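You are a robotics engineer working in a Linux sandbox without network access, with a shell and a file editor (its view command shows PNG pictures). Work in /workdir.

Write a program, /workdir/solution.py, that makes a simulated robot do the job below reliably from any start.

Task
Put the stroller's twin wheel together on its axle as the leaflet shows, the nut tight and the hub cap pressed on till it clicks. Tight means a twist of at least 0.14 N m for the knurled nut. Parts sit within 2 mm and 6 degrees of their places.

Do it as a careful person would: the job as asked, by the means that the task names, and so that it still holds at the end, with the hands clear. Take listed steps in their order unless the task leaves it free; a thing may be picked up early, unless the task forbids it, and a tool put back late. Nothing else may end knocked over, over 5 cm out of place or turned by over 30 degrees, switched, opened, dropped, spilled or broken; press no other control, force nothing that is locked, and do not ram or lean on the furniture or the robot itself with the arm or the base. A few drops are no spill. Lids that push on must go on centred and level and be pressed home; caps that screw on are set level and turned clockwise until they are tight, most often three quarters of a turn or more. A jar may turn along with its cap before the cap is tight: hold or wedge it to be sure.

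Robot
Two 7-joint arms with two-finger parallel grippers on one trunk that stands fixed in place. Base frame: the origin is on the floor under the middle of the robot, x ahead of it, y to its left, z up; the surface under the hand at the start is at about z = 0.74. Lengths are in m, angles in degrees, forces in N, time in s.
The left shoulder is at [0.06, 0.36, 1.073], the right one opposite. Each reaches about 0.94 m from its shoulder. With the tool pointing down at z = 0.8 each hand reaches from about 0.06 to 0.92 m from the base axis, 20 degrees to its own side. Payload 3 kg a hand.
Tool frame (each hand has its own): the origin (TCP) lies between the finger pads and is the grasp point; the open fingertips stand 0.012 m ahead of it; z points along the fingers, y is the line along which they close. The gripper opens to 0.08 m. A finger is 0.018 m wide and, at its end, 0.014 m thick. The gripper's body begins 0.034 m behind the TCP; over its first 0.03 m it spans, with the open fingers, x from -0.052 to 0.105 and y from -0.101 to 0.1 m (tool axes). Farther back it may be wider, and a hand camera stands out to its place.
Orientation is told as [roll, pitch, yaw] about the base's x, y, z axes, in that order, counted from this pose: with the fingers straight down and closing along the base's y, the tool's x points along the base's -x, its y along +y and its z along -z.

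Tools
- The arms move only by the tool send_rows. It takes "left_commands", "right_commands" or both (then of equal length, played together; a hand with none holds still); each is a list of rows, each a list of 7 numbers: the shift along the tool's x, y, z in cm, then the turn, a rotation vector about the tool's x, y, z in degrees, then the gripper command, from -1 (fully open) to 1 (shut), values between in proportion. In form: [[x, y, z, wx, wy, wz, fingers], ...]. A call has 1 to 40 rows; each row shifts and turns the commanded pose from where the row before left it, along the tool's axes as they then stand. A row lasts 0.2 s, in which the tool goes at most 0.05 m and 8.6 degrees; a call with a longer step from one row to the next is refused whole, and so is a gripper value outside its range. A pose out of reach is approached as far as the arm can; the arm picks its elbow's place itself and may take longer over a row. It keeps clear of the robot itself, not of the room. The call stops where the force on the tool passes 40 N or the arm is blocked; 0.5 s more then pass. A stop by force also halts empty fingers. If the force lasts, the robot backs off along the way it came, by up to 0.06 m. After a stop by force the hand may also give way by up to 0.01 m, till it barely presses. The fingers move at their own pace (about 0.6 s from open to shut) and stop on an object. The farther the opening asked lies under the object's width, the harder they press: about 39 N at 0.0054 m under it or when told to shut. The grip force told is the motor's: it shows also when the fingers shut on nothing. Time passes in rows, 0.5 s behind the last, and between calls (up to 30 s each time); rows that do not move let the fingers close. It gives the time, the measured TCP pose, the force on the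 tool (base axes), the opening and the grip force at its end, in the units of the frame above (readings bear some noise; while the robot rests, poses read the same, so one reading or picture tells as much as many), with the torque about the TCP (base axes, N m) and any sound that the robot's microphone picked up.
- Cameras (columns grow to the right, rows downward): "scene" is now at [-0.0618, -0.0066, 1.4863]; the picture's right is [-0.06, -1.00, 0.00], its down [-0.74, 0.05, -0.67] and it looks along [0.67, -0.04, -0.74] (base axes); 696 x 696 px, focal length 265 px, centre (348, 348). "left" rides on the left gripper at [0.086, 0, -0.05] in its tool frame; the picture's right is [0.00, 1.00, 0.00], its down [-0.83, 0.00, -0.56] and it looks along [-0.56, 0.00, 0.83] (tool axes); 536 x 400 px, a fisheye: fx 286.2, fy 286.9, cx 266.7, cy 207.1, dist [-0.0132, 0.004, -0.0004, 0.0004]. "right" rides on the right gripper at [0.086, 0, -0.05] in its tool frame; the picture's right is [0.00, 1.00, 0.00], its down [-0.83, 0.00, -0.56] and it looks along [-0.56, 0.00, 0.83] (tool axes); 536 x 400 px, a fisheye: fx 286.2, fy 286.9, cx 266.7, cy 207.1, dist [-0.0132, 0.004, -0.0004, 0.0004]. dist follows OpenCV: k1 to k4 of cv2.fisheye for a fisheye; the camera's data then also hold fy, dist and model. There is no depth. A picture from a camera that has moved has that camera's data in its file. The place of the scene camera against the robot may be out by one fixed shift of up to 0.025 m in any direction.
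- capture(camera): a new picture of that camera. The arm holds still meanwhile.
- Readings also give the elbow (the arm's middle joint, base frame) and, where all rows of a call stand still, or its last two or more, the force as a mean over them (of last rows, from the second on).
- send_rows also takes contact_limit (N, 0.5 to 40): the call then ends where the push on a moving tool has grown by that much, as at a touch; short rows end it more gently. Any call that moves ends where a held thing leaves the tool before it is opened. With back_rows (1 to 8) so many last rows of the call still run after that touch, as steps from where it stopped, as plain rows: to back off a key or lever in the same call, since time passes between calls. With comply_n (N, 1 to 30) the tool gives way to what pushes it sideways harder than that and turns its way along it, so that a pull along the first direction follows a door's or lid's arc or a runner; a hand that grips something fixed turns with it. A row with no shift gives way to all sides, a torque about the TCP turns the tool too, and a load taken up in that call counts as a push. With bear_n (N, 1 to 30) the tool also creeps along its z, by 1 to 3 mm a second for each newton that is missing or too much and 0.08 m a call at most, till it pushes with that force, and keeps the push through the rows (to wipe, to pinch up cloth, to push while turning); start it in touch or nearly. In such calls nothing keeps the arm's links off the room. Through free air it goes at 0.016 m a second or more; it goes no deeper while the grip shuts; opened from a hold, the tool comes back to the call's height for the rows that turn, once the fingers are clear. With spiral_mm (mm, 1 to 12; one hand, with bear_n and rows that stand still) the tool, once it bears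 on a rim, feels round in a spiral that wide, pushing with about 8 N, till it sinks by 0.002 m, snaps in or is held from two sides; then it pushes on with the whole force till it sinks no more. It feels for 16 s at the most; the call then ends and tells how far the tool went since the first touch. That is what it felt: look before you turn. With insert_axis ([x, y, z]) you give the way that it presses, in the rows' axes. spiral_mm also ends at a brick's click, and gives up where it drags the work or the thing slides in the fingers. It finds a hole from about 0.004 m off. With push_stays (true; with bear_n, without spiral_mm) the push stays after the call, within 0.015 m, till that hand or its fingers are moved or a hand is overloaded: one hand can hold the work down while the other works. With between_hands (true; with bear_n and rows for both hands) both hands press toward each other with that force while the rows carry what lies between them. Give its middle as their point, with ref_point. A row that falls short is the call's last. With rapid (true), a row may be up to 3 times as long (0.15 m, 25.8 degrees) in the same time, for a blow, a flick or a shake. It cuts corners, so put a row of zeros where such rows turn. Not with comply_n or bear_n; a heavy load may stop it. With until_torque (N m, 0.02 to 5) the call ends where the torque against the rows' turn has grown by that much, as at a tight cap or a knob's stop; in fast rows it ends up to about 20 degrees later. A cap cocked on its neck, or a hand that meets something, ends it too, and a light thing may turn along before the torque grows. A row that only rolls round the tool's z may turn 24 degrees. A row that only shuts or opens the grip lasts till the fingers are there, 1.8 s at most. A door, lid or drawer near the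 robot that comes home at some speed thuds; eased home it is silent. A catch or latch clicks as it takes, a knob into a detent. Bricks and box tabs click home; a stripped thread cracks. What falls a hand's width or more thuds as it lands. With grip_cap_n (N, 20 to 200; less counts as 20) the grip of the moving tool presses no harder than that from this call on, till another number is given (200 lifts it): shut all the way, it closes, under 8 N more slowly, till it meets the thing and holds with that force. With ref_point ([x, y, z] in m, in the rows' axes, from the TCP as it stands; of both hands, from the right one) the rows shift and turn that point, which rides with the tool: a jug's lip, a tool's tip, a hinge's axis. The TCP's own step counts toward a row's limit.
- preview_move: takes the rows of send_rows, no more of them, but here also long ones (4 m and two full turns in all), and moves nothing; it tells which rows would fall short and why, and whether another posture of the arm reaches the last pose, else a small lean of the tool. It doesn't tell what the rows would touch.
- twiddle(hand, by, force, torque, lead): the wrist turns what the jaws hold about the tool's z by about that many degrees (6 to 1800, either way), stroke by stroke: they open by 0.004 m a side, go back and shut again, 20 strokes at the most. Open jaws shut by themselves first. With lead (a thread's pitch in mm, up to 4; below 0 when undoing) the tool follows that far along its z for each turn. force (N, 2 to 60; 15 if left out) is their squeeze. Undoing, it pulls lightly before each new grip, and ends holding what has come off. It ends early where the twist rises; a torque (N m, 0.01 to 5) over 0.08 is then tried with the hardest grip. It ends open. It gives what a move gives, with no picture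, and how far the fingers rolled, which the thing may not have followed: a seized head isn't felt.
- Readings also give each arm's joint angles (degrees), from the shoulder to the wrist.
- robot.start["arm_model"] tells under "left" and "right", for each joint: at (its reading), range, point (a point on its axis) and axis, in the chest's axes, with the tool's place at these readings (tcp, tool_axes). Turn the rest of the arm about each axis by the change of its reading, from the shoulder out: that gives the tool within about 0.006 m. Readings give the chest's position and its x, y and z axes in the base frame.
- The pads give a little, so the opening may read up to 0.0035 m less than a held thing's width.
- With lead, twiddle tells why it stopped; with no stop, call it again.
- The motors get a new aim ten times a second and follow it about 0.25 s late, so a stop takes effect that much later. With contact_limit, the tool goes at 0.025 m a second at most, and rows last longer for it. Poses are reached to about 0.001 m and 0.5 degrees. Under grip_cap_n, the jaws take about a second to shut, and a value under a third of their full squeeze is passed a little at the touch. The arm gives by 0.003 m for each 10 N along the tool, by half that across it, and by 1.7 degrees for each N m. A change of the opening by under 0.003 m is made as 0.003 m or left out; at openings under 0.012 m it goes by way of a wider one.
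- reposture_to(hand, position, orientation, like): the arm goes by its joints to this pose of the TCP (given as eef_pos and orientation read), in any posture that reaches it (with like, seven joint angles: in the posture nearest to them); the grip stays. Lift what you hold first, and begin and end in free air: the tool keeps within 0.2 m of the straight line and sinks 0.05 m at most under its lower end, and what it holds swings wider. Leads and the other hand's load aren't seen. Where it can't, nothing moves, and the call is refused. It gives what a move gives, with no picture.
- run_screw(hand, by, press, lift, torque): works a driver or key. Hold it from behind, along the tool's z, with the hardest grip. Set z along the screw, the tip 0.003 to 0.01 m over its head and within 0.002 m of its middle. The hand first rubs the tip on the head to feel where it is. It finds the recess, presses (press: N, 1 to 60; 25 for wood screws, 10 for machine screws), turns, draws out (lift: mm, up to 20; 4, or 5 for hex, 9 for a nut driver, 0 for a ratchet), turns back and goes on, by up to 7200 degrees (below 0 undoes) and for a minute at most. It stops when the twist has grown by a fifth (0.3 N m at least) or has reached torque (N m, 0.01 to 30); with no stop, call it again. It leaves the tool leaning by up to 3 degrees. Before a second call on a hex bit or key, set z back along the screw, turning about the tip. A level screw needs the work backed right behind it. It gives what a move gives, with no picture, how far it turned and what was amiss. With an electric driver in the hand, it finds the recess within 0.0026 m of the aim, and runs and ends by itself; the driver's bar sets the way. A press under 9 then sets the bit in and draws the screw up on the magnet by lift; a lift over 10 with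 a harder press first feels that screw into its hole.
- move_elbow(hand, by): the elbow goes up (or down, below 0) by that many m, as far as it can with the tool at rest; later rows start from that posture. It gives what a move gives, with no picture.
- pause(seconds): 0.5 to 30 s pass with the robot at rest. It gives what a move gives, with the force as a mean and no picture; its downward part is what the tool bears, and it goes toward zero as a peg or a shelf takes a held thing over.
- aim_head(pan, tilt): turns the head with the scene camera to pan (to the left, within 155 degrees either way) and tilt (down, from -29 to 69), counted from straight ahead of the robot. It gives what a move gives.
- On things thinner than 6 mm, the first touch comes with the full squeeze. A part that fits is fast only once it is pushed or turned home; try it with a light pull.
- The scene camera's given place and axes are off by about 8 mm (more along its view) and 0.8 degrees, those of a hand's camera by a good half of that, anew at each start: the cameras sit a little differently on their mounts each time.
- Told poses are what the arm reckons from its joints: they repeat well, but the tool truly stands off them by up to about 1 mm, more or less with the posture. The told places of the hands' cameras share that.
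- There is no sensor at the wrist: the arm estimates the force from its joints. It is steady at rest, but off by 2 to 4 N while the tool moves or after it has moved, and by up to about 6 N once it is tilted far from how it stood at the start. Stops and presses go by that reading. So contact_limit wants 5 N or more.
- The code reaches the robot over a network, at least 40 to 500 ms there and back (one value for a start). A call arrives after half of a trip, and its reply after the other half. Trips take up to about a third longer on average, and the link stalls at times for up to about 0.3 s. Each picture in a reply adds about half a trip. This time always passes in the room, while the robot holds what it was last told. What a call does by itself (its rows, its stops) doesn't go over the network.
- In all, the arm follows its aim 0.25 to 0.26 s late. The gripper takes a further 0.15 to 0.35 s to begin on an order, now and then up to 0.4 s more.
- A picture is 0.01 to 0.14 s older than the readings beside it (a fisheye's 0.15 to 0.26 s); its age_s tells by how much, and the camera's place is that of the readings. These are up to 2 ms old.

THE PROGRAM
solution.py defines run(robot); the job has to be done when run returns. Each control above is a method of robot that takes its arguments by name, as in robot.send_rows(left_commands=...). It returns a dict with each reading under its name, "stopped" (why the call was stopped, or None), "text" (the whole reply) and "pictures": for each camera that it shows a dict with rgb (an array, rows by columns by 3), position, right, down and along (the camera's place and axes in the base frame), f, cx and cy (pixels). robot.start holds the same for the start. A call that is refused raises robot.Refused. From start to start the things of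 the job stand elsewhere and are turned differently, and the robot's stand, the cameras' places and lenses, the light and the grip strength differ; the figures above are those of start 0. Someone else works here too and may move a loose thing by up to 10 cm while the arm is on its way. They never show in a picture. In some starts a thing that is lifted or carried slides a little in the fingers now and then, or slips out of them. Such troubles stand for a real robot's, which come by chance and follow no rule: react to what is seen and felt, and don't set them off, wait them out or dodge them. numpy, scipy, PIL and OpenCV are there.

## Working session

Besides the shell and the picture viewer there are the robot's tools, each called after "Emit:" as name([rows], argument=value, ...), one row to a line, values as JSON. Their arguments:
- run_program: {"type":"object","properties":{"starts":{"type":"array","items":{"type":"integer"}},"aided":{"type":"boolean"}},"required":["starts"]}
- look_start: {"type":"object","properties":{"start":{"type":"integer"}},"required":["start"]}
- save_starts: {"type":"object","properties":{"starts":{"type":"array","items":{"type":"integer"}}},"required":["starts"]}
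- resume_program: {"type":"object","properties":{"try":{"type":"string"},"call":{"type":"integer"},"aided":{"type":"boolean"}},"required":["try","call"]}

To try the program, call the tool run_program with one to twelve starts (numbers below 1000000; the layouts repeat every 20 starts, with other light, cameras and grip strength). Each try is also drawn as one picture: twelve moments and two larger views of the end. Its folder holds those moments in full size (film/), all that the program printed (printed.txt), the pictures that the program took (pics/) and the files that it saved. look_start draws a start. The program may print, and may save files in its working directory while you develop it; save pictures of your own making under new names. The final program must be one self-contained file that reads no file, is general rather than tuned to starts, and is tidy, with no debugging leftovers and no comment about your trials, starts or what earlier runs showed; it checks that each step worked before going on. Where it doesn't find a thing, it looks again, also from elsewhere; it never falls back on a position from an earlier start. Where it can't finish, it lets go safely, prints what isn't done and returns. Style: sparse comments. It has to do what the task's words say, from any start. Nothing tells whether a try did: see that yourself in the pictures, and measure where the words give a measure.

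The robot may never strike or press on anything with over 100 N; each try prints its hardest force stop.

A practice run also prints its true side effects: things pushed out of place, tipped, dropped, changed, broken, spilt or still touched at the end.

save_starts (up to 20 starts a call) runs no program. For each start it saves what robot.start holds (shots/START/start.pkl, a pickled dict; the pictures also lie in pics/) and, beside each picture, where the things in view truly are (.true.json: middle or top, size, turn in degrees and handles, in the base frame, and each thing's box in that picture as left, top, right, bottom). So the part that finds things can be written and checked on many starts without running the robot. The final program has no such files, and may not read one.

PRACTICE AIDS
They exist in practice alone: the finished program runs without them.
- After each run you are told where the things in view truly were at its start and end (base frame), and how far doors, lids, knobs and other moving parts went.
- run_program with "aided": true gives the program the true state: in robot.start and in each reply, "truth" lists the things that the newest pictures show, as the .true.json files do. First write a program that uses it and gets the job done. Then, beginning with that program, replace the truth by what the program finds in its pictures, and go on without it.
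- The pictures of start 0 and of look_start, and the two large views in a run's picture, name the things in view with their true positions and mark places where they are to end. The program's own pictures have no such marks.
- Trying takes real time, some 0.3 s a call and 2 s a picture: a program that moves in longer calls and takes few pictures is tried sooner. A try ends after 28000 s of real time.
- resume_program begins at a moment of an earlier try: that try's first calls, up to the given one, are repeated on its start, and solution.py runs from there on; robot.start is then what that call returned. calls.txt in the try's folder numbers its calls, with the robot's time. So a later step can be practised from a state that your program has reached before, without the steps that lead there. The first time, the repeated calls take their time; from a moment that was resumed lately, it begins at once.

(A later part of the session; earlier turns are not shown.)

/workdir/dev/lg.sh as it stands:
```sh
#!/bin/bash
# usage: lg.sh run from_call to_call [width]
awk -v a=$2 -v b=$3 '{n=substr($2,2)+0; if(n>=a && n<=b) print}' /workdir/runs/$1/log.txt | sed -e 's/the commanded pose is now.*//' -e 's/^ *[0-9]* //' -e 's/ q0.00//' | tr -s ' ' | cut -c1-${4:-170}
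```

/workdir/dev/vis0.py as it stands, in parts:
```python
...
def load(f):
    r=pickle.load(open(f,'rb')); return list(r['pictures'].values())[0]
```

```bash
cd /workdir && cp solution.py dev/sol_016.py; bash dev/lg.sh 016_start0 0 2000 150 | grep -v "axle .* moved\|     dz" | head -170
```

```text
#13 p2 elbow -0.051 [ 0.38 -0.36 0.98]
#14 p2 to -0.051 [ 0.38 -0.36 0.98]
#23 p5 rods [0.75 0.16 0. ]
#33 p8 elbow 0.051 [ 0.61 -0.02 0.92]
#34 p8 to 0.025 [ 0.61 -0.02 0.92]
#40 p10 elbow 0.058 [ 0.61 -0.02 0.92]
#41 p10 to 0.029 [ 0.61 -0.02 0.92]
#43 p11 calibrate left [1.2 1.1 1.8] [-0.25 0.21 -0.06] share 0.94 [wheel 0.618,-0.014,0.8071 t0 err -0.2,0.7,0.1 T0]
#44 p11 elbow -0.051 [ 0.38 -0.36 0.98]
#45 p11 to -0.051 [ 0.38 -0.36 0.98]
#61 p16 elbow -0.055 [ 0.62 -0.01 0.92]
#62 p16 to -0.027 [ 0.62 -0.01 0.92]
#64 p17 calibrate right [ 2.5 4. -3.9] [0.31 0.23 0.23] share 0.94 [wheel 0.618,-0.014,0.8071 t0 err -0.0,0.5,0.1 T0]
#64 p17 stock [wheel 0.618,-0.015,0.8071 t0 err -0.1,0.5,0.1 T0] [wheel 0.692,-0.214,0.7630 t0 q0.78 err -1.0,0.9,0.0 T0] [brack 0.762,0.025,0.7660 t0
#64 p17 == brake ring
#77 p21 inspect [ring 0.481,0.009,0.7440 t0 q0.67 err 0.1,0.4,-0.0 T0]
#77 p21 grip left [-10. -0. 0.] open 0.069 firm 1 gr 0 cost 0.4 [ring 0.481,0.009,0.7440 t0 q0.78 err 0.1,0.4,-0.0 T0]
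#81 p22 pregrasp [-0.1 0.06 -0. ] share 0.65
#93 p22 took 0.0502 [ring 0.482,0.009,0.7636 t0 err 0.5,0.2,19.6 T0]
#95 p22 elbow 0.052 [ 0.61 -0.07 0.92]
#96 p22 to 0.025 [ 0.61 -0.07 0.92]
#102 p24 in hand [-0.2 -0. 0.1 -0.1 -0.2 -0. ] share 0.57 [ring 0.618,-0.015,0.8825 t0 err -0.3,0.0,-0.5 T0]
#111 p24 enter False 7.1 [1.1, 1.2, 1.2]
#113 p25 in hand [-0.2 0.2 -0.1 -0. -0.2 -0. ] share 0.58 [ring 0.618,-0.014,0.8612 t0 err -0.4,0.8,-0.8 T0]
#113 p25 entered? off 0.2 sunk 6.9 tilt 0.1
#114 p25 sink False -0.4 [1.0, 1.3, 1.1]
#124 p27 dz -0.7 dxy 0.4 tilt 1.8 share 0.54 colour 1.00
#124 p27 dz -0.7 dxy 0.4 tilt 1.8 share 0.54 colour 1.00
#124 p27 dz -0.8 dxy 0.4 tilt 2.5 share 0.53 colour 1.00
#124 p27 dz -0.9 dxy 0.4 tilt 3.3 share 0.53 colour 1.00
#124 p27 on axle -0.7 [ring 0.618,-0.014,0.7794 t0 err -0.2,-0.2,-0.6 T0]
#124 p27 == washer
#130 p29 inspect [washe 0.572,0.210,0.7595 t0 q0.99 err -0.7,0.4,0.5 T0]
#130 p29 grip left [-140. -8. 0.] open 0.038 firm 1 gr 0 cost 1.3 [washe 0.572,0.210,0.7595 t0 q0.77 err -0.7,0.4,0.5 T0]
#134 p30 pregrasp [ 0.61 0.31 -0. ] share 0.87
#146 p30 took 0.0195 [washe 0.573,0.211,0.7790 t0 err -0.3,0.6,20.0 T0]
#154 p32 in hand [-0. -0.3 -0.1 -0.8 0.3 0.1] share 0.82 [washe 0.618,-0.015,0.8782 t1 err -0.2,0.4,0.2 T1]
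#162 p32 enter False 6.6 [1.0, 0.5, 1.9]
#164 p33 in hand [-0. 0. -0.1 -0.2 -0.1 0. ] share 0.78 [washe 0.618,-0.015,0.8592 t0 err -0.1,0.4,0.2 T1]
#164 p33 entered? off 0.5 sunk 6.4 tilt 0.2
#165 p33 sink True 25.7 [1.2, 1.3, 0.5]
#175 p35 dz -0.9 dxy 0.3 tilt 2.1 share 0.79 colour 1.00
#175 p35 dz -0.8 dxy 0.3 tilt 6.8 share 0.78 colour 1.00
#175 p35 dz -0.9 dxy 0.3 tilt 4.5 share 0.78 colour 1.00
#175 p35 dz -0.9 dxy 0.3 tilt 2.1 share 0.79 colour 1.00
#175 p35 on axle -0.9 [washe 0.618,-0.014,0.7847 t0 err -0.3,-0.2,-0.3 T0]
#175 p35 == bearing
#181 p37 inspect [beari 0.643,0.246,0.7615 t0 q0.95 err -0.4,0.7,0.5 T0]
#181 p37 grip left [-60. 0. 0.] open 0.039 firm 1 gr 0 cost 0.0 [beari 0.643,0.246,0.7615 t0 q0.84 err -0.4,0.7,0.5 T0]
#185 p38 pregrasp [-0.11 0.48 -0. ] share 0.93
#197 p38 took 0.021 [beari 0.643,0.246,0.7808 t0 err -0.1,1.0,19.8 T0]
#205 p40 in hand [-0.2 -0.3 -0.4 0. -0.2 0. ] share 0.78 [beari 0.617,-0.013,0.8828 t0 err 0.3,0.6,0.8 T0]
#211 p40 enter False 7.6 [0.8, 0.5, 0.9]
#213 p41 in hand [ 0.2 -0. 0.2 0. -0.2 0. ] share 0.85 [beari 0.618,-0.014,0.8600 t0 err -0.1,0.9,-0.0 T0]
#213 p41 entered? off 0.2 sunk 7.7 tilt 0.1
#214 p41 sink False -1.2 [0.6, 0.1, 1.6]
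#224 p43 dz -1.0 dxy 0.1 tilt 4.9 share 0.62 colour 0.97
#224 p43 dz -0.8 dxy 0.0 tilt 5.8 share 0.56 colour 0.97
#224 p43 dz -1.0 dxy 0.1 tilt 4.9 share 0.62 colour 0.97
#224 p43 dz -0.8 dxy 0.3 tilt 8.9 share 0.60 colour 0.98
#224 p43 on axle -1.0 [beari 0.618,-0.014,0.7896 t0 err -0.2,0.7,-0.4 T0]
#224 p43 == spacer sleeve
#230 p45 inspect [sleev 0.774,0.258,0.7610 t0 q0.84 err -0.6,0.7,0.0 T0]
#230 p45 grip left [-51. 0. 0.] open 0.031 firm 1 gr 0 cost 0.0 [sleev 0.774,0.258,0.7610 t0 q0.65 err -0.6,0.7,0.0 T0]
#234 p46 pregrasp [-0.04 0.27 -0. ] share 0.86
#240 p46 took 0.0126 [sleev 0.774,0.259,0.7799 t0 err -0.7,1.6,18.9 T0]
#248 p48 in hand [ 0. -0.2 -0.4 -0.1 -0.6 -0. ] share 0.89 [sleev 0.617,-0.015,0.8884 t0 err -0.1,0.3,0.4 T0]
#251 p48 enter False 7.9 [1.5, 0.9, 1.2]
#253 p49 in hand [-0. -0. 0.1 -0.1 -0.4 -0. ] share 0.85 [sleev 0.618,-0.015,0.8672 t0 err 0.4,0.4,0.2 T1]
#253 p49 entered? off 0.6 sunk 8.0 tilt 0.4
#254 p49 sink True 33.5 [1.0, 0.3, 2.6]
#264 p51 dz -2.5 dxy 0.4 tilt 8.2 share 0.42 colour 0.79
#264 p51 dz -2.3 dxy 0.4 tilt 9.0 share 0.43 colour 0.78
#264 p51 dz -2.5 dxy 0.4 tilt 8.2 share 0.42 colour 0.79
#264 p51 dz -1.4 dxy 0.5 tilt 5.3 share 0.31 colour 0.71
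#264 p51 on axle -2.5 [sleev 0.618,-0.014,0.8027 t0 err -0.3,0.7,-2.3 T0]
#264 p51 == leg bracket
#270 p53 inspect [nut 0.558,0.092,0.7560 t0 q0.92 err -0.3,0.7,-0.0 T0 axleyaw [-90.0]]
#270 p53 grip left [-70. -0. 0.] open 0.045 firm 1 gr 0 cost 0.0 [nut 0.558,0.092,0.7560 t0 q0.81 err -0.3,0.7,-0.0 T0 axleyaw [-90.0]]
#274 p54 pregrasp [-0.33 0.12 0. ] share 0.65
#285 p54 took 0.0269 [nut 0.557,0.092,0.7755 t0 err -0.8,0.7,19.5 T0 axleyaw [-90.0]]
#289 p54 laid [-0.03 -0.2 0. ] [-70. 0. 0.] [nut 0.666,0.180,0.7560 t0 err 108.0,88.8,0.0 T0 axleyaw [-90.0]]
#299 p56 inspect [brack 0.762,0.016,0.7660 t0 q0.65 err -0.6,-1.1,-0.0 T0]
#299 p56 grip left [-91. 4. 0.] open 0.056 firm 1 gr 0 cost 1.7 [brack 0.762,0.016,0.7660 t0 q0.79 err -0.6,-1.1,-0.0 T0]
#303 p57 pregrasp [ 0.44 1.15 -0. ] share 0.61
#315 p57 took 0.0365 [brack 0.763,0.017,0.7855 t0 err -0.2,0.2,19.5 T0]
#323 p59 in hand [ 0. -0.3 -0.4 -0. 0.4 -0. ] share 0.88 [brack 0.618,-0.015,0.8945 t1 err -0.9,0.0,0.5 T0]
#328 p59 enter False 6.7 [1.0, -0.4, 1.5]
#330 p60 in hand [ 0.1 0.1 -0.1 -0. 0. -0. ] share 0.91 [brack 0.618,-0.013,0.8738 t0 err -0.1,0.5,0.8 T1]
#330 p60 entered? off 0.7 sunk 6.3 tilt 0.2
#331 p60 sink False -1.3 [1.4, 0.4, 0.2]
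#341 p62 dz 0.6 dxy 1.2 tilt 1.0 share 0.46 colour 1.00
#341 p62 dz 0.6 dxy 1.2 tilt 1.0 share 0.46 colour 1.00
#341 p62 dz 0.7 dxy 0.8 tilt 12.8 share 0.42 colour 1.00
#341 p62 dz 0.8 dxy 0.9 tilt 12.4 share 0.45 colour 1.00
#341 p62 on axle 0.6 [brack 0.618,-0.014,0.8057 t0 err -0.2,-1.2,0.7 T1]
#341 p62 == bearing
#347 p64 inspect [beari 0.642,0.306,0.7615 t0 q0.95 err -0.7,0.6,0.5 T0]
#347 p64 grip left [-50. 0. 0.] open 0.039 firm 1 gr 0 cost 0.0 [beari 0.642,0.306,0.7615 t0 q0.78 err -0.7,0.6,0.5 T0]
#351 p65 pregrasp [ 0.14 0.34 -0. ] share 0.96
#363 p65 took 0.0208 [beari 0.642,0.306,0.7819 t0 err -1.0,1.3,20.9 T0]
#371 p67 in hand [-0.1 -0.2 -0.8 1.2 -0.5 -0. ] share 0.88 [beari 0.617,-0.014,0.8838 t1 err -0.1,1.0,-0.2 T2]
#380 p67 enter False 7.0 [0.9, 0.3, 1.7]
#382 p68 in hand [ 0.1 0.1 0.3 0.1 -0.1 0. ] share 0.85 [beari 0.618,-0.015,0.8603 t0 err -0.0,0.3,0.3 T1]
#382 p68 entered? off 0.5 sunk 7.3 tilt 0.2
#383 p68 sink True 27.2 [1.2, 0.3, 1.1]
#393 p70 dz -0.9 dxy 0.1 tilt 2.6 share 0.65 colour 1.00
#393 p70 dz -0.9 dxy 0.1 tilt 2.6 share 0.65 colour 1.00
#393 p70 dz -1.0 dxy 0.2 tilt 5.4 share 0.62 colour 1.00
#393 p70 dz -0.8 dxy 0.2 tilt 3.3 share 0.62 colour 1.00
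#393 p70 on axle -0.9 [beari 0.618,-0.014,0.8187 t0 err -0.3,0.7,-0.3 T0]
#393 p70 == washer
#399 p72 inspect [washe 0.572,0.266,0.7595 t0 q1.01 err -0.7,0.5,0.5 T0] [washe 0.642,0.302,0.7595 t22 q0.28 err 68.9,-18.5,0.5 T0]
#399 p72 grip left [-70. 4. 0.] open 0.038 firm 1 gr 0 cost 0.4 [washe 0.572,0.266,0.7595 t0 q0.65 err -0.7,0.5,0.5 T0]
#403 p73 pregrasp [ 0.21 -0.07 -0. ] share 0.86
#409 p73 took 0.0185 [washe 0.573,0.265,0.7793 t0 err 0.2,0.1,20.3 T0]
#417 p75 in hand [ 0. -0.1 0.2 -0.2 -0.2 -0. ] share 0.80 [washe 0.618,-0.015,0.8791 t0 err 0.0,0.4,0.1 T0]
#424 p75 enter False 7.4 [0.8, 0.0, 1.0]
#426 p76 in hand [ 0.1 -0.1 0.3 -0. 0.4 -0. ] share 0.74 [washe 0.618,-0.014,0.8581 t0 err -0.5,0.5,-0.9 T0]
#426 p76 entered? off 0.4 sunk 7.5 tilt 0.3
#427 p76 sink False 0.5 [1.3, 0.9, 1.4]
#437 p78 dz -1.2 dxy 0.0 tilt 0.8 share 0.65 colour 1.00
#437 p78 dz -1.2 dxy 0.0 tilt 0.8 share 0.65 colour 1.00
#437 p78 dz -1.2 dxy 0.1 tilt 4.1 share 0.63 colour 1.00
#437 p78 dz -1.0 dxy 0.1 tilt 2.4 share 0.63 colour 1.00
#437 p78 on axle -1.2 [washe 0.618,-0.014,0.8235 t0 err -0.2,0.6,-0.5 T0]
#437 p78 == loose wheel
#438 p78 elbow 0.098 [0.38 0.36 0.98]
#439 p78 to 0.021 [0.38 0.36 0.98]
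#451 p82 inspect [wheel 0.693,-0.214,0.7630 t0 q1.03 err -0.1,0.8,-0.0 T0]
#451 p82 grip right [60. 0. 0.] open 0.053 firm 1 gr 0 cost 0.0 [wheel 0.693,-0.214,0.7630 t0 q0.78 err -0.1,0.8,-0.0 T0]
#455 p83 pregrasp [-0.24 0.06 0. ] share 0.62
#467 p83 took 0.0349 [wheel 0.692,-0.215,0.7837 t0 err -0.7,0.0,20.7 T0]
#469 p83 elbow -0.060 [0.62 0.04 0.93]
#470 p83 to -0.043 [0.62 0.04 0.93]
#476 p85 in hand [-0. 0.1 -0.6 -0.1 -0.2 -0. ] share 0.95 [wheel 0.618,-0.014,0.8919 t0 err -0.4,0.5,0.9 T0]
#479 p85 enter False 7.3 [-0.7, -0.5, -2.6]
#481 p86 in hand [ 0.1 -0.2 -0.1 0.1 -0.1 0. ] share 0.99 [wheel 0.618,-0.014,0.8701 t0 err 0.1,-0.2,1.1 T0]
#481 p86 entered? off 0.6 sunk 7.1 tilt 0.3
#482 p86 sink True 25.4 [-1.0, -1.4, -1.7]
#483 p86 SPIRAL -0.1 None
#493 p88 dz 0.8 dxy 1.6 tilt 0.1 share 0.99 colour 0.95
#493 p88 dz 0.8 dxy 1.6 tilt 0.1 share 0.99 colour 0.95
#493 p88 dz 10.4 dxy 1.1 tilt 14.1 share 0.24 colour 0.74
#493 p88 dz 9.0 dxy 0.8 tilt 12.7 share 0.25 colour 0.75
#493 p88 on axle 0.8 [wheel 0.618,-0.015,0.8389 t0 err -0.4,-1.6,0.9 T0]
#493 p88 == washer
#506 p92 inspect [washe 0.572,0.320,0.7595 t0 q0.95 err -0.8,0.4,0.5 T0] [washe 0.641,0.302,0.7564 t22 q0.29 err 68.1,-18.0,-2.6 T0] [washe 0.644,0.24
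#506 p92 grip left [-70. 0. 0.] open 0.038 firm 1 gr 0 cost 0.0 [washe 0.572,0.320,0.7595 t0 q0.60 err -0.8,0.4,0.5 T0]
#510 p93 pregrasp [ 0.15 0.02 -0. ] share 0.84
#518 p93 took 0.0191 [washe 0.572,0.321,0.7793 t0 err -1.1,0.7,20.3 T0]
#526 p95 in hand [ 0.3 -0.2 0.7 0.5 -1.8 0. ] share 0.86 [washe 0.618,-0.013,0.8778 t2 err 0.1,0.5,-0.2 T2]
#532 p95 enter False 7.1 [1.6, 0.2, 1.6]
#534 p96 in hand [-0. 0.2 -0.2 0.2 -0.6 0. ] share 0.79 [washe 0.618,-0.012,0.8588 t1 err -0.2,0.7,-0.2 T1]
#534 p96 entered? off 0.6 sunk 6.8 tilt 0.6
#535 p96 sink False 0.1 [1.8, 0.0, 1.8]
#545 p98 dz -0.1 dxy 0.2 tilt 2.1 share 0.84 colour 1.00
#545 p98 dz -0.1 dxy 0.2 tilt 2.1 share 0.84 colour 1.00
#545 p98 dz -0.1 dxy 0.2 tilt 2.8 share 0.83 colour 1.00
#545 p98 dz -0.1 dxy 0.2 tilt 2.9 share 0.83 colour 1.00
#545 p98 on axle -0.1 [washe 0.617,-0.013,0.8525 t0 err -0.6,0.4,-0.5 T0]
#545 p98 == knurled nut
#551 p100 inspect [nut 0.665,0.180,0.7560 t0 q0.95 err -0.5,0.6,-0.0 T0 axleyaw [-88.0]]
#551 p100 grip left [-70. -0. 0.] open 0.045 firm 1 gr 0 cost 0.0 [nut 0.665,0.180,0.7560 t0 q0.81 err -0.5,0.6,-0.0 T0 axleyaw [-88.0]]
#555 p101 pregrasp [0.23 0.31 0. ] share 0.68
#567 p101 took 0.0267 [nut 0.666,0.181,0.7764 t0 err -0.1,1.7,20.4 T0 axleyaw [-88.0]]
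#575 p103 in hand [ 0. 0.3 0.1 -0.1 0.4 0. ] share 0.85 [nut 0.617,-0.012,0.8846 t0 err -0.7,0.1,-0.4 T0 axleyaw [-88.0]]
#579 p103 enter True 0.8 [2.6, -0.6, 0.4]
#581 p104 in hand [-0. -0.3 -0.3 0.1 0.5 -0. ] share 0.88 [nut 0.617,-0.013,0.8696 t0 err -0.9,0.0,0.6 T0 axleyaw [-88.0]]
#581 p104 entered? off 0.3 sunk 0.5 tilt 0.5
```

```bash
cd /workdir && bash dev/lg.sh 016_start0 581 2000 190 | grep -v "axle .* moved\|     dz"; grep -h HEARD runs/016*/log.txt; grep -h tighten runs/016*/log.txt | cut -c1-170
```

```text
#581 p104 in hand [-0. -0.3 -0.3 0.1 0.5 -0. ] share 0.88 [nut 0.617,-0.013,0.8696 t0 err -0.9,0.0,0.6 T0 axleyaw [-88.0]]
#581 p104 entered? off 0.3 sunk 0.5 tilt 0.5
#582 p104 wind 265 of 270 z 0.8768 [0.11, 0.27, -0.03] [-2.1, 4.6, 12.1] 0.0252 False
#591 p104 wind 264 of 270 z 0.8760 [0.13, 0.15, -0.03] [-1.4, 3.2, 12.4] 0.0252 False
#603 p104 wind 253 of 270 z 0.8764 [0.09, 0.26, 0.02] [0.5, -0.1, 2.4] 0.0252 True
#605 p104 tighten -0.09 [0.25, 0.27, -0.03] [-4.2, 4.8, 20.4] 0.0252 0.8756 [-193.8 0.4 0. ]
#606 p104 tighten -0.04 [0.26, 0.17, 0.02] [-4.9, 5.0, 20.1] 0.0252 0.8755 [-195.6 0.4 0. ]
#607 p104 tighten -0.05 [0.27, 0.27, 0.01] [-4.4, 5.5, 20.5] 0.0252 0.8753 [-197.8 0.4 0. ]
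#608 p104 tighten 0.00 [0.06, 0.44, 0.06] [-4.7, 5.9, 20.3] 0.0252 0.8752 [-199.9 0.4 0. ]
#610 p104 wind 8 of 9 z 0.8752 [0.03, -0.08, 0.01] [-1.9, 4.2, 11.6] 0.0252 False
#621 p104 wind 264 of 270 z 0.8752 [0.19, 0.36, 0.05] [-2.9, 3.4, 11.0] 0.0252 False
#633 p104 wind 264 of 270 z 0.8737 [0.15, 0.16, 0.18] [-2.1, 4.1, 11.7] 0.0252 False
#640 p104 wind 264 of 270 z 0.8722 [0.13, 0.35, 0.05] [-2.5, 4.6, 13.1] 0.0252 False
#648 p104 wind 164 of 270 z 0.8721 [0.09, 0.1, -0.01] [1.8, 0.5, 0.6] 0.0252 True
#650 p104 tighten 0.01 [0.19, 0.15, -0.02] [-5.9, 5.6, 19.8] 0.0252 0.8719 [-104.8 -0.7 0. ]
#651 p104 tighten -0.11 [0.14, 0.21, -0.14] [-4.8, 4.9, 19.1] 0.0252 0.8718 [-107. -0.7 0.3]
#652 p104 tighten -0.08 [0.01, 0.09, -0.11] [-5.3, 5.1, 19.2] 0.0252 0.8717 [-108.7 -0.8 0.2]
#653 p104 tighten -0.09 [0.1, 0.29, -0.12] [-4.4, 5.0, 18.8] 0.0252 0.8716 [-110.8 -0.3 0.3]
#655 p104 wind 96 of 98 z 0.8715 [0.03, 0.21, -0.16] [-2.4, 3.6, 13.0] 0.0252 False
#665 p104 wind 264 of 270 z 0.8704 [0.2, -0.05, 0.03] [-1.0, 1.4, 12.5] 0.0252 False
#677 p104 wind 10 of 270 z 0.8705 [0.08, 0.09, -0.08] [1.2, 0.2, 1.4] 0.0252 True
#679 p104 tighten 0.21 [0.24, 0.23, 0.16] [-6.0, 4.0, 19.3] 0.0252 0.8703 [49.1 0.3 -0.3]
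#680 p104 tighten 0.48 [0.44, 0.23, 0.43] [-6.5, 3.5, 19.7] 0.0254 0.8698 [47.4 0.3 0. ]
#691 p106 dz -0.7 dxy 0.5 tilt 3.5 share 0.78 colour 1.00
#691 p106 dz -0.7 dxy 0.5 tilt 3.5 share 0.78 colour 1.00
#691 p106 dz -0.6 dxy 0.5 tilt 2.0 share 0.76 colour 1.00
#691 p106 dz -0.6 dxy 0.5 tilt 3.5 share 0.77 colour 1.00
#691 p106 on axle -0.7 [nut 0.619,-0.014,0.8614 t0 err -0.5,0.1,-0.6 T0 axleyaw [-86.0]]
#691 p106 == hub cap
#704 p110 inspect [cap 0.562,-0.407,0.7645 t0 q0.96 err -0.5,0.9,-0.5 T0]
#704 p110 grip right [40. 0. 0.] open 0.061 firm 1 gr 0 cost 0.0 [cap 0.562,-0.407,0.7645 t0 q0.77 err -0.5,0.9,-0.5 T0]
#708 p111 pregrasp [0.8 0.27 0. ] share 0.80
#720 p111 took 0.0424 [cap 0.563,-0.407,0.7838 t0 err 0.6,0.7,18.8 T0]
#728 p113 in hand [ 0.4 0. -1.2 -0. 0.6 -0. ] share 0.74 [cap 0.620,-0.015,0.8976 t1 err -0.1,0.2,-0.4 T0]
#737 p113 enter False 7.3 [-1.3, -1.5, -0.6]
#739 p114 in hand [ 0.1 -0. -0.1 0. -0.5 -0. ] share 0.88 [cap 0.619,-0.014,0.8756 t0 err -0.3,0.1,-0.4 T1]
#739 p114 entered? off 0.4 sunk 7.0 tilt 0.4
#740 p114 HEARD snap
#740 p114 cap 8 23.1 [-0.9, -2.5, -2.9] snap
#750 p116 dz -0.3 dxy 0.2 tilt 0.5 share 0.84 colour 1.00
#750 p116 dz -0.3 dxy 0.2 tilt 0.5 share 0.83 colour 1.00
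#750 p116 dz 3.3 dxy 1.0 tilt 10.8 share 0.40 colour 1.00
#750 p116 dz 6.3 dxy 0.7 tilt 16.0 share 0.34 colour 0.95
#750 p116 on axle -0.3 [cap 0.619,-0.014,0.8594 t0 err -0.3,0.3,0.4 T0]
1207 #740 p114 HEARD snap
1388 #814 p129 HEARD snap
 135 #89 p22 HEARD thud
1660 #949 p138 HEARD snap
 646 #440 p76 HEARD thud
1280 #829 p125 HEARD snap
 201 #137 p30 HEARD thud
1771 #1098 p188 HEARD snap
1116 #740 p118 HEARD snap
 934 #605 p104   tighten -0.09 [0.25, 0.27, -0.03] [-4.2, 4.8, 20.4] 0.0252 0.8756 [-193.8    0.4    0. ]
 936 #606 p104   tighten -0.04 [0.26, 0.17, 0.02] [-4.9, 5.0, 20.1] 0.0252 0.8755 [-195.6    0.4    0. ]
 937 #607 p104   tighten -0.05 [0.27, 0.27, 0.01] [-4.4, 5.5, 20.5] 0.0252 0.8753 [-197.8    0.4    0. ]
 939 #608 p104   tighten 0.00 [0.06, 0.44, 0.06] [-4.7, 5.9, 20.3] 0.0252 0.8752 [-199.9    0.4    0. ]
1048 #650 p104   tighten 0.01 [0.19, 0.15, -0.02] [-5.9, 5.6, 19.8] 0.0252 0.8719 [-104.8   -0.7    0. ]
1050 #651 p104   tighten -0.11 [0.14, 0.21, -0.14] [-4.8, 4.9, 19.1] 0.0252 0.8718 [-107.    -0.7    0.3]
1051 #652 p104   tighten -0.08 [0.01, 0.09, -0.11] [-5.3, 5.1, 19.2] 0.0252 0.8717 [-108.7   -0.8    0.2]
1053 #653 p104   tighten -0.09 [0.1, 0.29, -0.12] [-4.4, 5.0, 18.8] 0.0252 0.8716 [-110.8   -0.3    0.3]
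1113 #679 p104   tighten 0.21 [0.24, 0.23, 0.16] [-6.0, 4.0, 19.3] 0.0252 0.8703 [49.1  0.3 -0.3]
1115 #680 p104   tighten 0.48 [0.44, 0.23, 0.43] [-6.5, 3.5, 19.7] 0.0254 0.8698 [47.4  0.3  0. ]
1090 #674 p121   tighten 0.09 [0.17, 0.22, -0.17] [-5.7, -5.6, 19.2] 0.0256 0.8656 [25.2 -0.7  0.1]
1092 #675 p121   tighten 0.07 [0.04, 0.1, -0.19] [-6.8, -5.7, 21.3] 0.0256 0.8654 [23.2 -0.5 -0. ]
1094 #676 p121   tighten 0.09 [0.06, 0.17, -0.17] [-6.9, -5.5, 21.5] 0.0256 0.8651 [21.3 -0.9  0. ]
1096 #677 p121   tighten 0.17 [0.01, 0.1, -0.09] [-6.5, -4.0, 19.8] 0.0256 0.8649 [19.3 -0.7 -0. ]
1182 #710 p121   tighten -0.08 [0.01, 0.48, -0.14] [-5.5, -4.1, 20.2] 0.0256 0.8632 [141.2   0.2  -0.2]
1184 #711 p121   tighten -0.11 [0.13, 0.56, -0.17] [-5.2, -3.9, 20.8] 0.0256 0.8631 [139.1   0.1  -0.2]
1186 #712 p121   tighten -0.07 [0.06, 0.66, -0.13] [-4.5, -2.3, 18.7] 0.0256 0.8631 [137.2   0.2  -0.2]
1188 #713 p121   tighten -0.02 [0.18, 0.57, -0.08] [-5.5, -4.0, 21.0] 0.0256 0.863 [135.    0.   -0.2]
1221 #727 p121   tighten 0.12 [0.11, 0.32, -0.16] [-6.1, -5.9, 19.4] 0.0256 0.8618 [202.2   0.6  -0.1]
1223 #728 p121   tighten 0.07 [0.1, 0.3, -0.21] [-6.3, -5.6, 19.6] 0.0256 0.8617 [200.3   0.5  -0.2]
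1225 #729 p121   tighten 0.11 [0.1, 0.49, -0.17] [-5.9, -5.9, 19.6] 0.0256 0.8616 [198.4   0.7   0.2]
1227 #730 p121   tighten 0.07 [0.13, 0.37, -0.21] [-6.1, -5.2, 19.5] 0.0256 0.8615 [196.4   0.4  -0.1]
1297 #759 p121   tighten 0.07 [0.25, 0.3, 0.2] [-1.4, -2.3, 19.0] 0.0266 0.8544 [212.8   0.2  -0. ]
1299 #760 p121   tighten 0.34 [0.2, 0.35, 0.47] [-1.5, -2.6, 19.0] 0.027 0.8543 [211.4   0.1   0. ]
1311 #786 p130   tighten -0.01 [-0.26, 0.14, 0.1] [-6.7, -3.6, 19.9] 0.0256 0.8739 [140.7   0.1  -0.1]
1312 #787 p130   tighten -0.01 [-0.19, 0.09, 0.1] [-6.3, -3.4, 20.6] 0.0256 0.8738 [138.6   0.3  -0.5]
1314 #788 p130   tighten -0.07 [-0.25, 0.29, 0.04] [-5.6, -3.8, 18.2] 0.0257 0.8716 [136.6   0.1  -0.1]
1316 #789 p130   tighten -0.18 [-0.23, 0.3, -0.07] [-4.5, -3.5, 19.7] 0.0256 0.8687 [134.6   0.3  -0.4]
1531 #876 p130   tighten 0.13 [-0.28, 0.44, 0.33] [-1.6, -2.2, 19.2] 0.0265 0.8633 [213.7   0.4  -0. ]
1533 #877 p130   tighten 0.17 [-0.19, 0.39, 0.37] [-3.7, -3.4, 20.5] 0.0265 0.8633 [212.    0.5   0. ]
1535 #878 p130   tighten 0.22 [-0.16, 0.24, 0.42] [-2.6, -2.3, 19.1] 0.0265 0.8633 [209.7   0.4   0. ]
1537 #879 p130   tighten 0.19 [-0.28, 0.41, 0.39] [-2.4, -2.2, 20.7] 0.0265 0.8633 [208.1   0.5   0. ]
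1544 #883 p130   tighten 0.10 [-0.24, 0.34, 0.36] [-5.9, -4.4, 20.4] 0.0269 0.8632 [204.9   0.5   0.1]
1546 #884 p130   tighten 0.15 [-0.23, 0.43, 0.41] [-3.0, -3.6, 20.7] 0.0271 0.8634 [203.2   0.8   0. ]
1548 #885 p130   tighten 0.11 [-0.24, 0.4, 0.37] [-1.6, -2.3, 19.7] 0.0273 0.8634 [200.7   0.8  -0. ]
1550 #886 p130   tighten 0.06 [-0.31, 0.29, 0.32] [-1.3, 0.0, 20.0] 0.0274 0.8633 [198.9   0.5  -0.1]
1558 #890 p130   tighten 0.13 [-0.13, 0.06, 0.01] [-7.4, -4.0, 19.7] 0.0276 0.8634 [195.6   0.8   0. ]
1560 #891 p130   tighten 0.15 [-0.18, 0.24, 0.03] [-3.5, -3.2, 18.4] 0.0276 0.8634 [193.3   1.1  -0.1]
1562 #892 p130   tighten 0.12 [-0.32, 0.17, 0.0] [-4.2, -2.6, 19.7] 0.0276 0.8633 [191.3   0.8  -0.1]
1564 #893 p130   tighten 0.10 [-0.38, 0.21, -0.02] [-3.5, -1.4, 20.5] 0.0275 0.8635 [189.3   0.8  -0.1]
1572 #897 p130   tighten 0.16 [-0.14, 0.41, 0.11] [-5.3, -3.4, 21.2] 0.0258 0.8633 [167.3   1.   -0.1]
1574 #898 p130   tighten 0.21 [-0.42, 0.53, 0.16] [-1.1, -0.5, 18.9] 0.0259 0.8635 [165.    1.   -0.4]
1576 #899 p130   tighten 0.15 [-0.31, 0.52, 0.1] [-2.1, -3.5, 20.5] 0.026 0.8635 [162.9   1.   -0.4]
1578 #900 p130   tighten 0.29 [-0.47, 0.34, 0.24] [-0.3, -2.3, 20.5] 0.026 0.8635 [160.8   1.   -0.4]
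 996 #685 p117   tighten -0.06 [-0.14, 0.19, 0.04] [-11.5, -5.6, 21.3] 0.0252 0.8764 [67.5  0.4 -0.2]
 997 #686 p117   tighten 0.03 [-0.08, 0.0, 0.13] [-8.2, -5.1, 19.0] 0.0252 0.8763 [65.7  0.2  0. ]
 999 #687 p117   tighten 0.04 [-0.03, 0.06, 0.14] [-7.9, -5.2, 18.7] 0.0252 0.8761 [63.5  0.1 -0.1]
1001 #688 p117   tighten 0.09 [-0.16, 0.19, 0.19] [-7.9, -5.0, 20.9] 0.0252 0.8759 [61.7  0.1 -0.1]
1188 #768 p117   tighten 0.10 [-0.18, -0.06, 0.37] [-7.7, -3.2, 20.5] 0.0255 0.87 [208.2   0.8   0.1]
1190 #769 p117   tighten 0.00 [-0.27, -0.04, 0.27] [-4.6, 0.0, 20.3] 0.0258 0.8678 [206.2   0.9   0.1]
1192 #770 p117   tighten 0.20 [-0.18, -0.06, 0.47] [-4.0, -0.7, 19.7] 0.0261 0.8675 [204.2   0.8   0. ]
1194 #771 p117   tighten 0.16 [-0.18, -0.1, 0.43] [-5.4, -2.2, 21.2] 0.0264 0.8675 [202.1   0.7   0. ]
1202 #775 p117   tighten 0.37 [-0.27, 0.0, 0.58] [-7.7, -3.4, 18.6] 0.0255 0.8637 [154.8   0.4  -0.1]
1221 #762 p128   tighten -0.01 [0.11, 0.1, -0.07] [-10.1, -5.7, 20.0] 0.0254 0.8758 [-51.    0.2   0.4]
1223 #763 p128   tighten 0.04 [0.09, 0.14, -0.02] [-9.3, -4.9, 20.2] 0.0254 0.8754 [-53.2   0.    0.5]
1225 #764 p128   tighten 0.08 [0.04, 0.16, 0.02] [-9.1, -4.9, 19.8] 0.0254 0.8753 [-55.    0.2   0.5]
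1227 #765 p128   tighten 0.05 [0.02, -0.04, -0.01] [-9.6, -3.7, 20.3] 0.0254 0.8751 [-56.8   0.1   0.3]
1416 #840 p128   tighten 0.10 [0.05, -0.22, 0.29] [-6.2, -5.2, 20.2] 0.0259 0.8672 [204.9   0.3  -0.1]
1418 #841 p128   tighten 0.18 [0.06, -0.14, 0.37] [-4.7, -3.5, 19.5] 0.0265 0.867 [202.7   0.3   0. ]
1420 #842 p128   tighten 0.06 [0.06, -0.35, 0.25] [-5.4, -2.7, 17.7] 0.027 0.8646 [200.2   0.5  -0.1]
1422 #843 p128   tighten 0.21 [0.14, -0.38, 0.4] [-6.9, -3.6, 19.1] 0.027 0.8631 [198.9   0.7  -0.2]
1692 #1049 p180   tighten 0.30 [-0.03, -0.06, 0.39] [-10.5, -6.4, 20.3] 0.0254 0.8671 [51.1 -0.6  0.4]
 988 #659 p108   tighten 0.16 [0.27, -0.04, 0.25] [-6.8, 5.6, 19.5] 0.0255 0.8707 [-47.8  -0.6  -0.2]
 990 #660 p108   tighten 0.03 [0.38, -0.1, 0.12] [-6.8, 5.2, 19.2] 0.0255 0.8705 [-49.9  -0.8  -0. ]
 992 #661 p108   tighten 0.01 [0.26, -0.01, 0.1] [-5.7, 5.0, 19.6] 0.0255 0.8704 [-52.   -0.6   0. ]
 993 #662 p108   tighten 0.00 [0.34, 0.14, 0.09] [-5.5, 4.4, 19.7] 0.0255 0.8701 [-54.1  -0.5  -0.1]
1021 #674 p108   tighten 0.12 [0.06, 0.19, 0.46] [-6.6, 4.5, 19.9] 0.0262 0.8673 [50.9 -0.1 -0.4]
1022 #675 p108   tighten 0.00 [0.13, 0.03, 0.34] [-7.1, 4.7, 17.8] 0.0267 0.864 [48.5 -0.3 -0.3]
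1024 #676 p108   tighten 0.14 [0.05, 0.26, 0.48] [-6.1, 4.7, 18.7] 0.027 0.8634 [47.1 -0.2 -0.3]
1026 #677 p108   tighten 0.19 [0.2, -0.01, 0.53] [-8.6, 5.3, 20.4] 0.027 0.8633 [45.  -0.1 -0.4]
1033 #681 p108   tighten 0.36 [0.21, 0.07, 0.45] [-6.3, 4.5, 20.6] 0.0272 0.8632 [42.7 -0.2 -0.2]
```

```bash
cd /workdir && cat > dev/nutlog.py <<'E'
import pickle,sys,numpy as np
for run in sys.argv[1:]:
    log=pickle.load(open(f'/workdir/runs/{run}/tap.pkl','rb'))
    idx=[n for n,(name,k,r) in enumerate(log) if 'until_torque' in k]
    print('==',run)
    out=[]
    for n in range(idx[0]-1,idx[-1]+8):
        name,k,r=log[n]
        if name!='send_rows': continue
        hand='left' if 'left_commands' in k else 'right'
        rows=np.array(k[hand+'_commands'])
        tag='W' if 'until_torque' in k else 'n' if 'push_stays' in k and 'ref_point' in k else 'p' if 'push_stays' in k else 'b' if 'bear_n' in k else 'c' if rows[-1,6]>0.99 else 'o'
        if tag=='o' and out and out[-1][0]=='o': out.pop()
        s='%s%+.2f'%(tag,r[hand+'_moment'][2])
        if tag=='W': s='\n#%d '%n+s+'(y%.0f z%.1f%s)'%(r[hand+'_orientation'][2],r[hand+'_eef_pos'][2]*1e3-860,'!' if r['stopped'] else '')
        if tag=='n': s+='/%.1f'%(r[hand+'_eef_pos'][2]*1e3-860)
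        out.append(s)
    print(' '.join(out))
E
python3 dev/nutlog.py 016_start0 016_start3 016_start4 016_start7 016_start9 016_start10
```

```text
== 016_start0

#582 W-0.03(y157 z16.8) o-0.03 c-0.06 
#591 W-0.03(y157 z16.0) o-0.01 c-0.10 
#603 W+0.02(y168 z16.4!) p+0.06 n-0.03/15.6 n+0.02/15.5 n+0.01/15.3 n+0.06/15.2 b+0.07 
#610 W+0.01(y152 z15.2) o-0.09 c-0.04 
#621 W+0.05(y157 z15.2) o-0.04 c-0.02 
#633 W+0.18(y157 z13.7) o+0.03 c+0.02 
#640 W+0.05(y158 z12.2) o-0.18 c-0.20 
#648 W-0.01(y-103 z12.1!) p-0.03 n-0.02/11.9 n-0.14/11.8 n-0.11/11.7 n-0.12/11.6 b-0.12 
#655 W-0.16(y153 z11.5) o-0.10 c-0.08 
#665 W+0.03(y158 z10.4) o-0.08 c-0.09 
#677 W-0.08(y51 z10.5!) p-0.05 n+0.16/10.3 n+0.43/9.8 b+0.19 o-0.24
== 016_start3

#775 W+0.05(y-46 z17.5) o-0.16 c-0.14 
#784 W+0.12(y142 z16.7!) p+0.11 n+0.10/13.9 n+0.10/13.8 n+0.04/11.6 n-0.07/8.7 b-0.06 
#791 W+0.07(y-49 z7.5) o-0.04 c+0.03 
#804 W-0.04(y-46 z15.4) o-0.04 c-0.02 
#816 W-0.02(y-46 z13.8) o-0.10 c-0.10 
#829 W-0.04(y-46 z12.2) o-0.01 c+0.00 
#842 W+0.06(y-46 z11.6) o+0.07 c+0.04 
#854 W-0.05(y-46 z10.6) o+0.07 c+0.07 
#864 W+0.13(y-46 z10.4) o-0.14 c-0.12 
#874 W-0.01(y-145 z9.4!) p+0.20 n+0.33/3.3 n+0.37/3.3 n+0.42/3.3 n+0.39/3.3 b+0.09 
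#881 W+0.23(y-153 z3.3!) p+0.26 n+0.36/3.2 n+0.41/3.4 n+0.37/3.4 n+0.32/3.3 b+0.06 
#888 W-0.14(y-163 z3.4!) p-0.12 n+0.01/3.4 n+0.03/3.4 n+0.00/3.3 n-0.02/3.5 b-0.09 
#895 W-0.04(y169 z3.4!) p-0.05 n+0.11/3.3 n+0.16/3.5 n+0.10/3.5 n+0.24/3.5 b+0.07 o+0.01
== 016_start4

#674 W-0.01(y-51 z17.6) o-0.06 c-0.08 
#683 W+0.11(y69 z17.2!) p+0.10 n+0.04/16.4 n+0.13/16.3 n+0.14/16.1 n+0.19/15.9 b+0.17 
#690 W+0.00(y-50 z15.4) o+0.09 c+0.08 
#702 W-0.04(y-51 z15.9) o-0.11 c-0.09 
#711 W-0.11(y-51 z14.6) o-0.01 c+0.01 
#724 W-0.03(y-51 z13.7) o+0.11 c+0.08 
#735 W+0.04(y-51 z13.1) o+0.07 c+0.10 
#746 W+0.06(y-51 z11.9) o+0.11 c+0.10 
#757 W+0.27(y-50 z11.1) o-0.12 c+0.03 
#766 W+0.28(y-150 z10.4!) p+0.27 n+0.37/10.0 n+0.27/7.8 n+0.47/7.5 n+0.43/7.5 b+0.29 
#773 W+0.21(y156 z3.8!) p+0.21 n+0.58/3.7 b+0.55 o-0.03
== 016_start7

#751 W-0.01(y-52 z16.9) o-0.17 c-0.17 
#760 W-0.05(y-49 z16.3!) p-0.06 n-0.07/15.8 n-0.02/15.4 n+0.02/15.3 n-0.01/15.1 b+0.00 o+0.02 c-0.04 
#775 W-0.14(y-52 z15.2) o-0.03 c-0.04 
#783 W-0.02(y-52 z13.5) o-0.03 c-0.02 
#796 W-0.04(y-52 z13.4) o-0.09 c-0.10 
#804 W-0.09(y-52 z12.4) o-0.09 c-0.12 
#817 W-0.11(y-52 z11.3) o-0.02 c-0.02 
#827 W+0.09(y-52 z10.1) o-0.12 c-0.06 
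#838 W+0.12(y-154 z10.4!) p+0.19 n+0.29/7.2 n+0.37/7.0 n+0.25/4.6 n+0.40/3.1 b+0.37 
#845 W-0.10(y108 z3.0!) o+0.12 c+0.06 
#1047 W+0.09(y52 z9.0!) p+0.09 n+0.39/7.1 b+0.34 o-0.08
== 016_start9

#583 W-0.08(y154 z16.9) o+0.08 c+0.08 
#595 W+0.03(y154 z15.0) o+0.06 c+0.07 
#604 W+0.13(y154 z14.8) o+0.17 c+0.16 
#613 W+0.13(y154 z14.2) o+0.14 c+0.14 
#625 W+0.15(y154 z13.5) o+0.12 c+0.10 
#637 W+0.19(y154 z11.7) o+0.08 c+0.08 
#645 W+0.17(y154 z10.9) o-0.07 c-0.06 
#657 W+0.09(y-46 z10.8!) p+0.09 n+0.25/10.7 n+0.12/10.5 n+0.10/10.4 n+0.09/10.1 b+0.09 
#664 W+0.19(y154 z9.7) o+0.08 c-0.04 
#672 W+0.29(y52 z10.7!) p+0.34 n+0.46/7.3 n+0.34/4.0 n+0.48/3.4 n+0.53/3.3 b+0.16 
#679 W+0.08(y44 z3.3!) p+0.09 n+0.45/3.2 b+0.33 o+0.09
== 016_start10

#653 W-0.10(y-41 z7.6) o-0.20 c-0.18 
#663 W-0.20(y-41 z6.2) o-0.32 c-0.30 
#672 W-0.23(y27 z5.9!) p-0.26 n-0.17/5.6 n-0.19/5.4 n-0.17/5.1 n-0.09/4.9 b-0.10 
#679 W-0.25(y-45 z4.6) o-0.24 c-0.23 
#687 W-0.12(y-41 z3.3) o-0.11 c-0.06 
#695 W-0.16(y-40 z3.3) o-0.30 c-0.27 
#708 W-0.06(y143 z3.3!) p-0.06 n-0.14/3.2 n-0.17/3.1 n-0.13/3.1 n-0.08/3.0 b-0.08 
#715 W-0.06(y-41 z2.4) o-0.32 c-0.31 
#725 W-0.23(y-156 z2.8!) p-0.28 n-0.16/1.8 n-0.21/1.7 n-0.17/1.6 n-0.21/1.5 b-0.20 
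#732 W-0.23(y-44 z0.4) o-0.17 c-0.17 
#744 W+0.05(y-40 z0.9) o-0.07 c-0.06 
#757 W-0.15(y-146 z-0.3!) p+0.13 n+0.20/-5.6 n+0.47/-5.7 b+0.04 o-0.32
```

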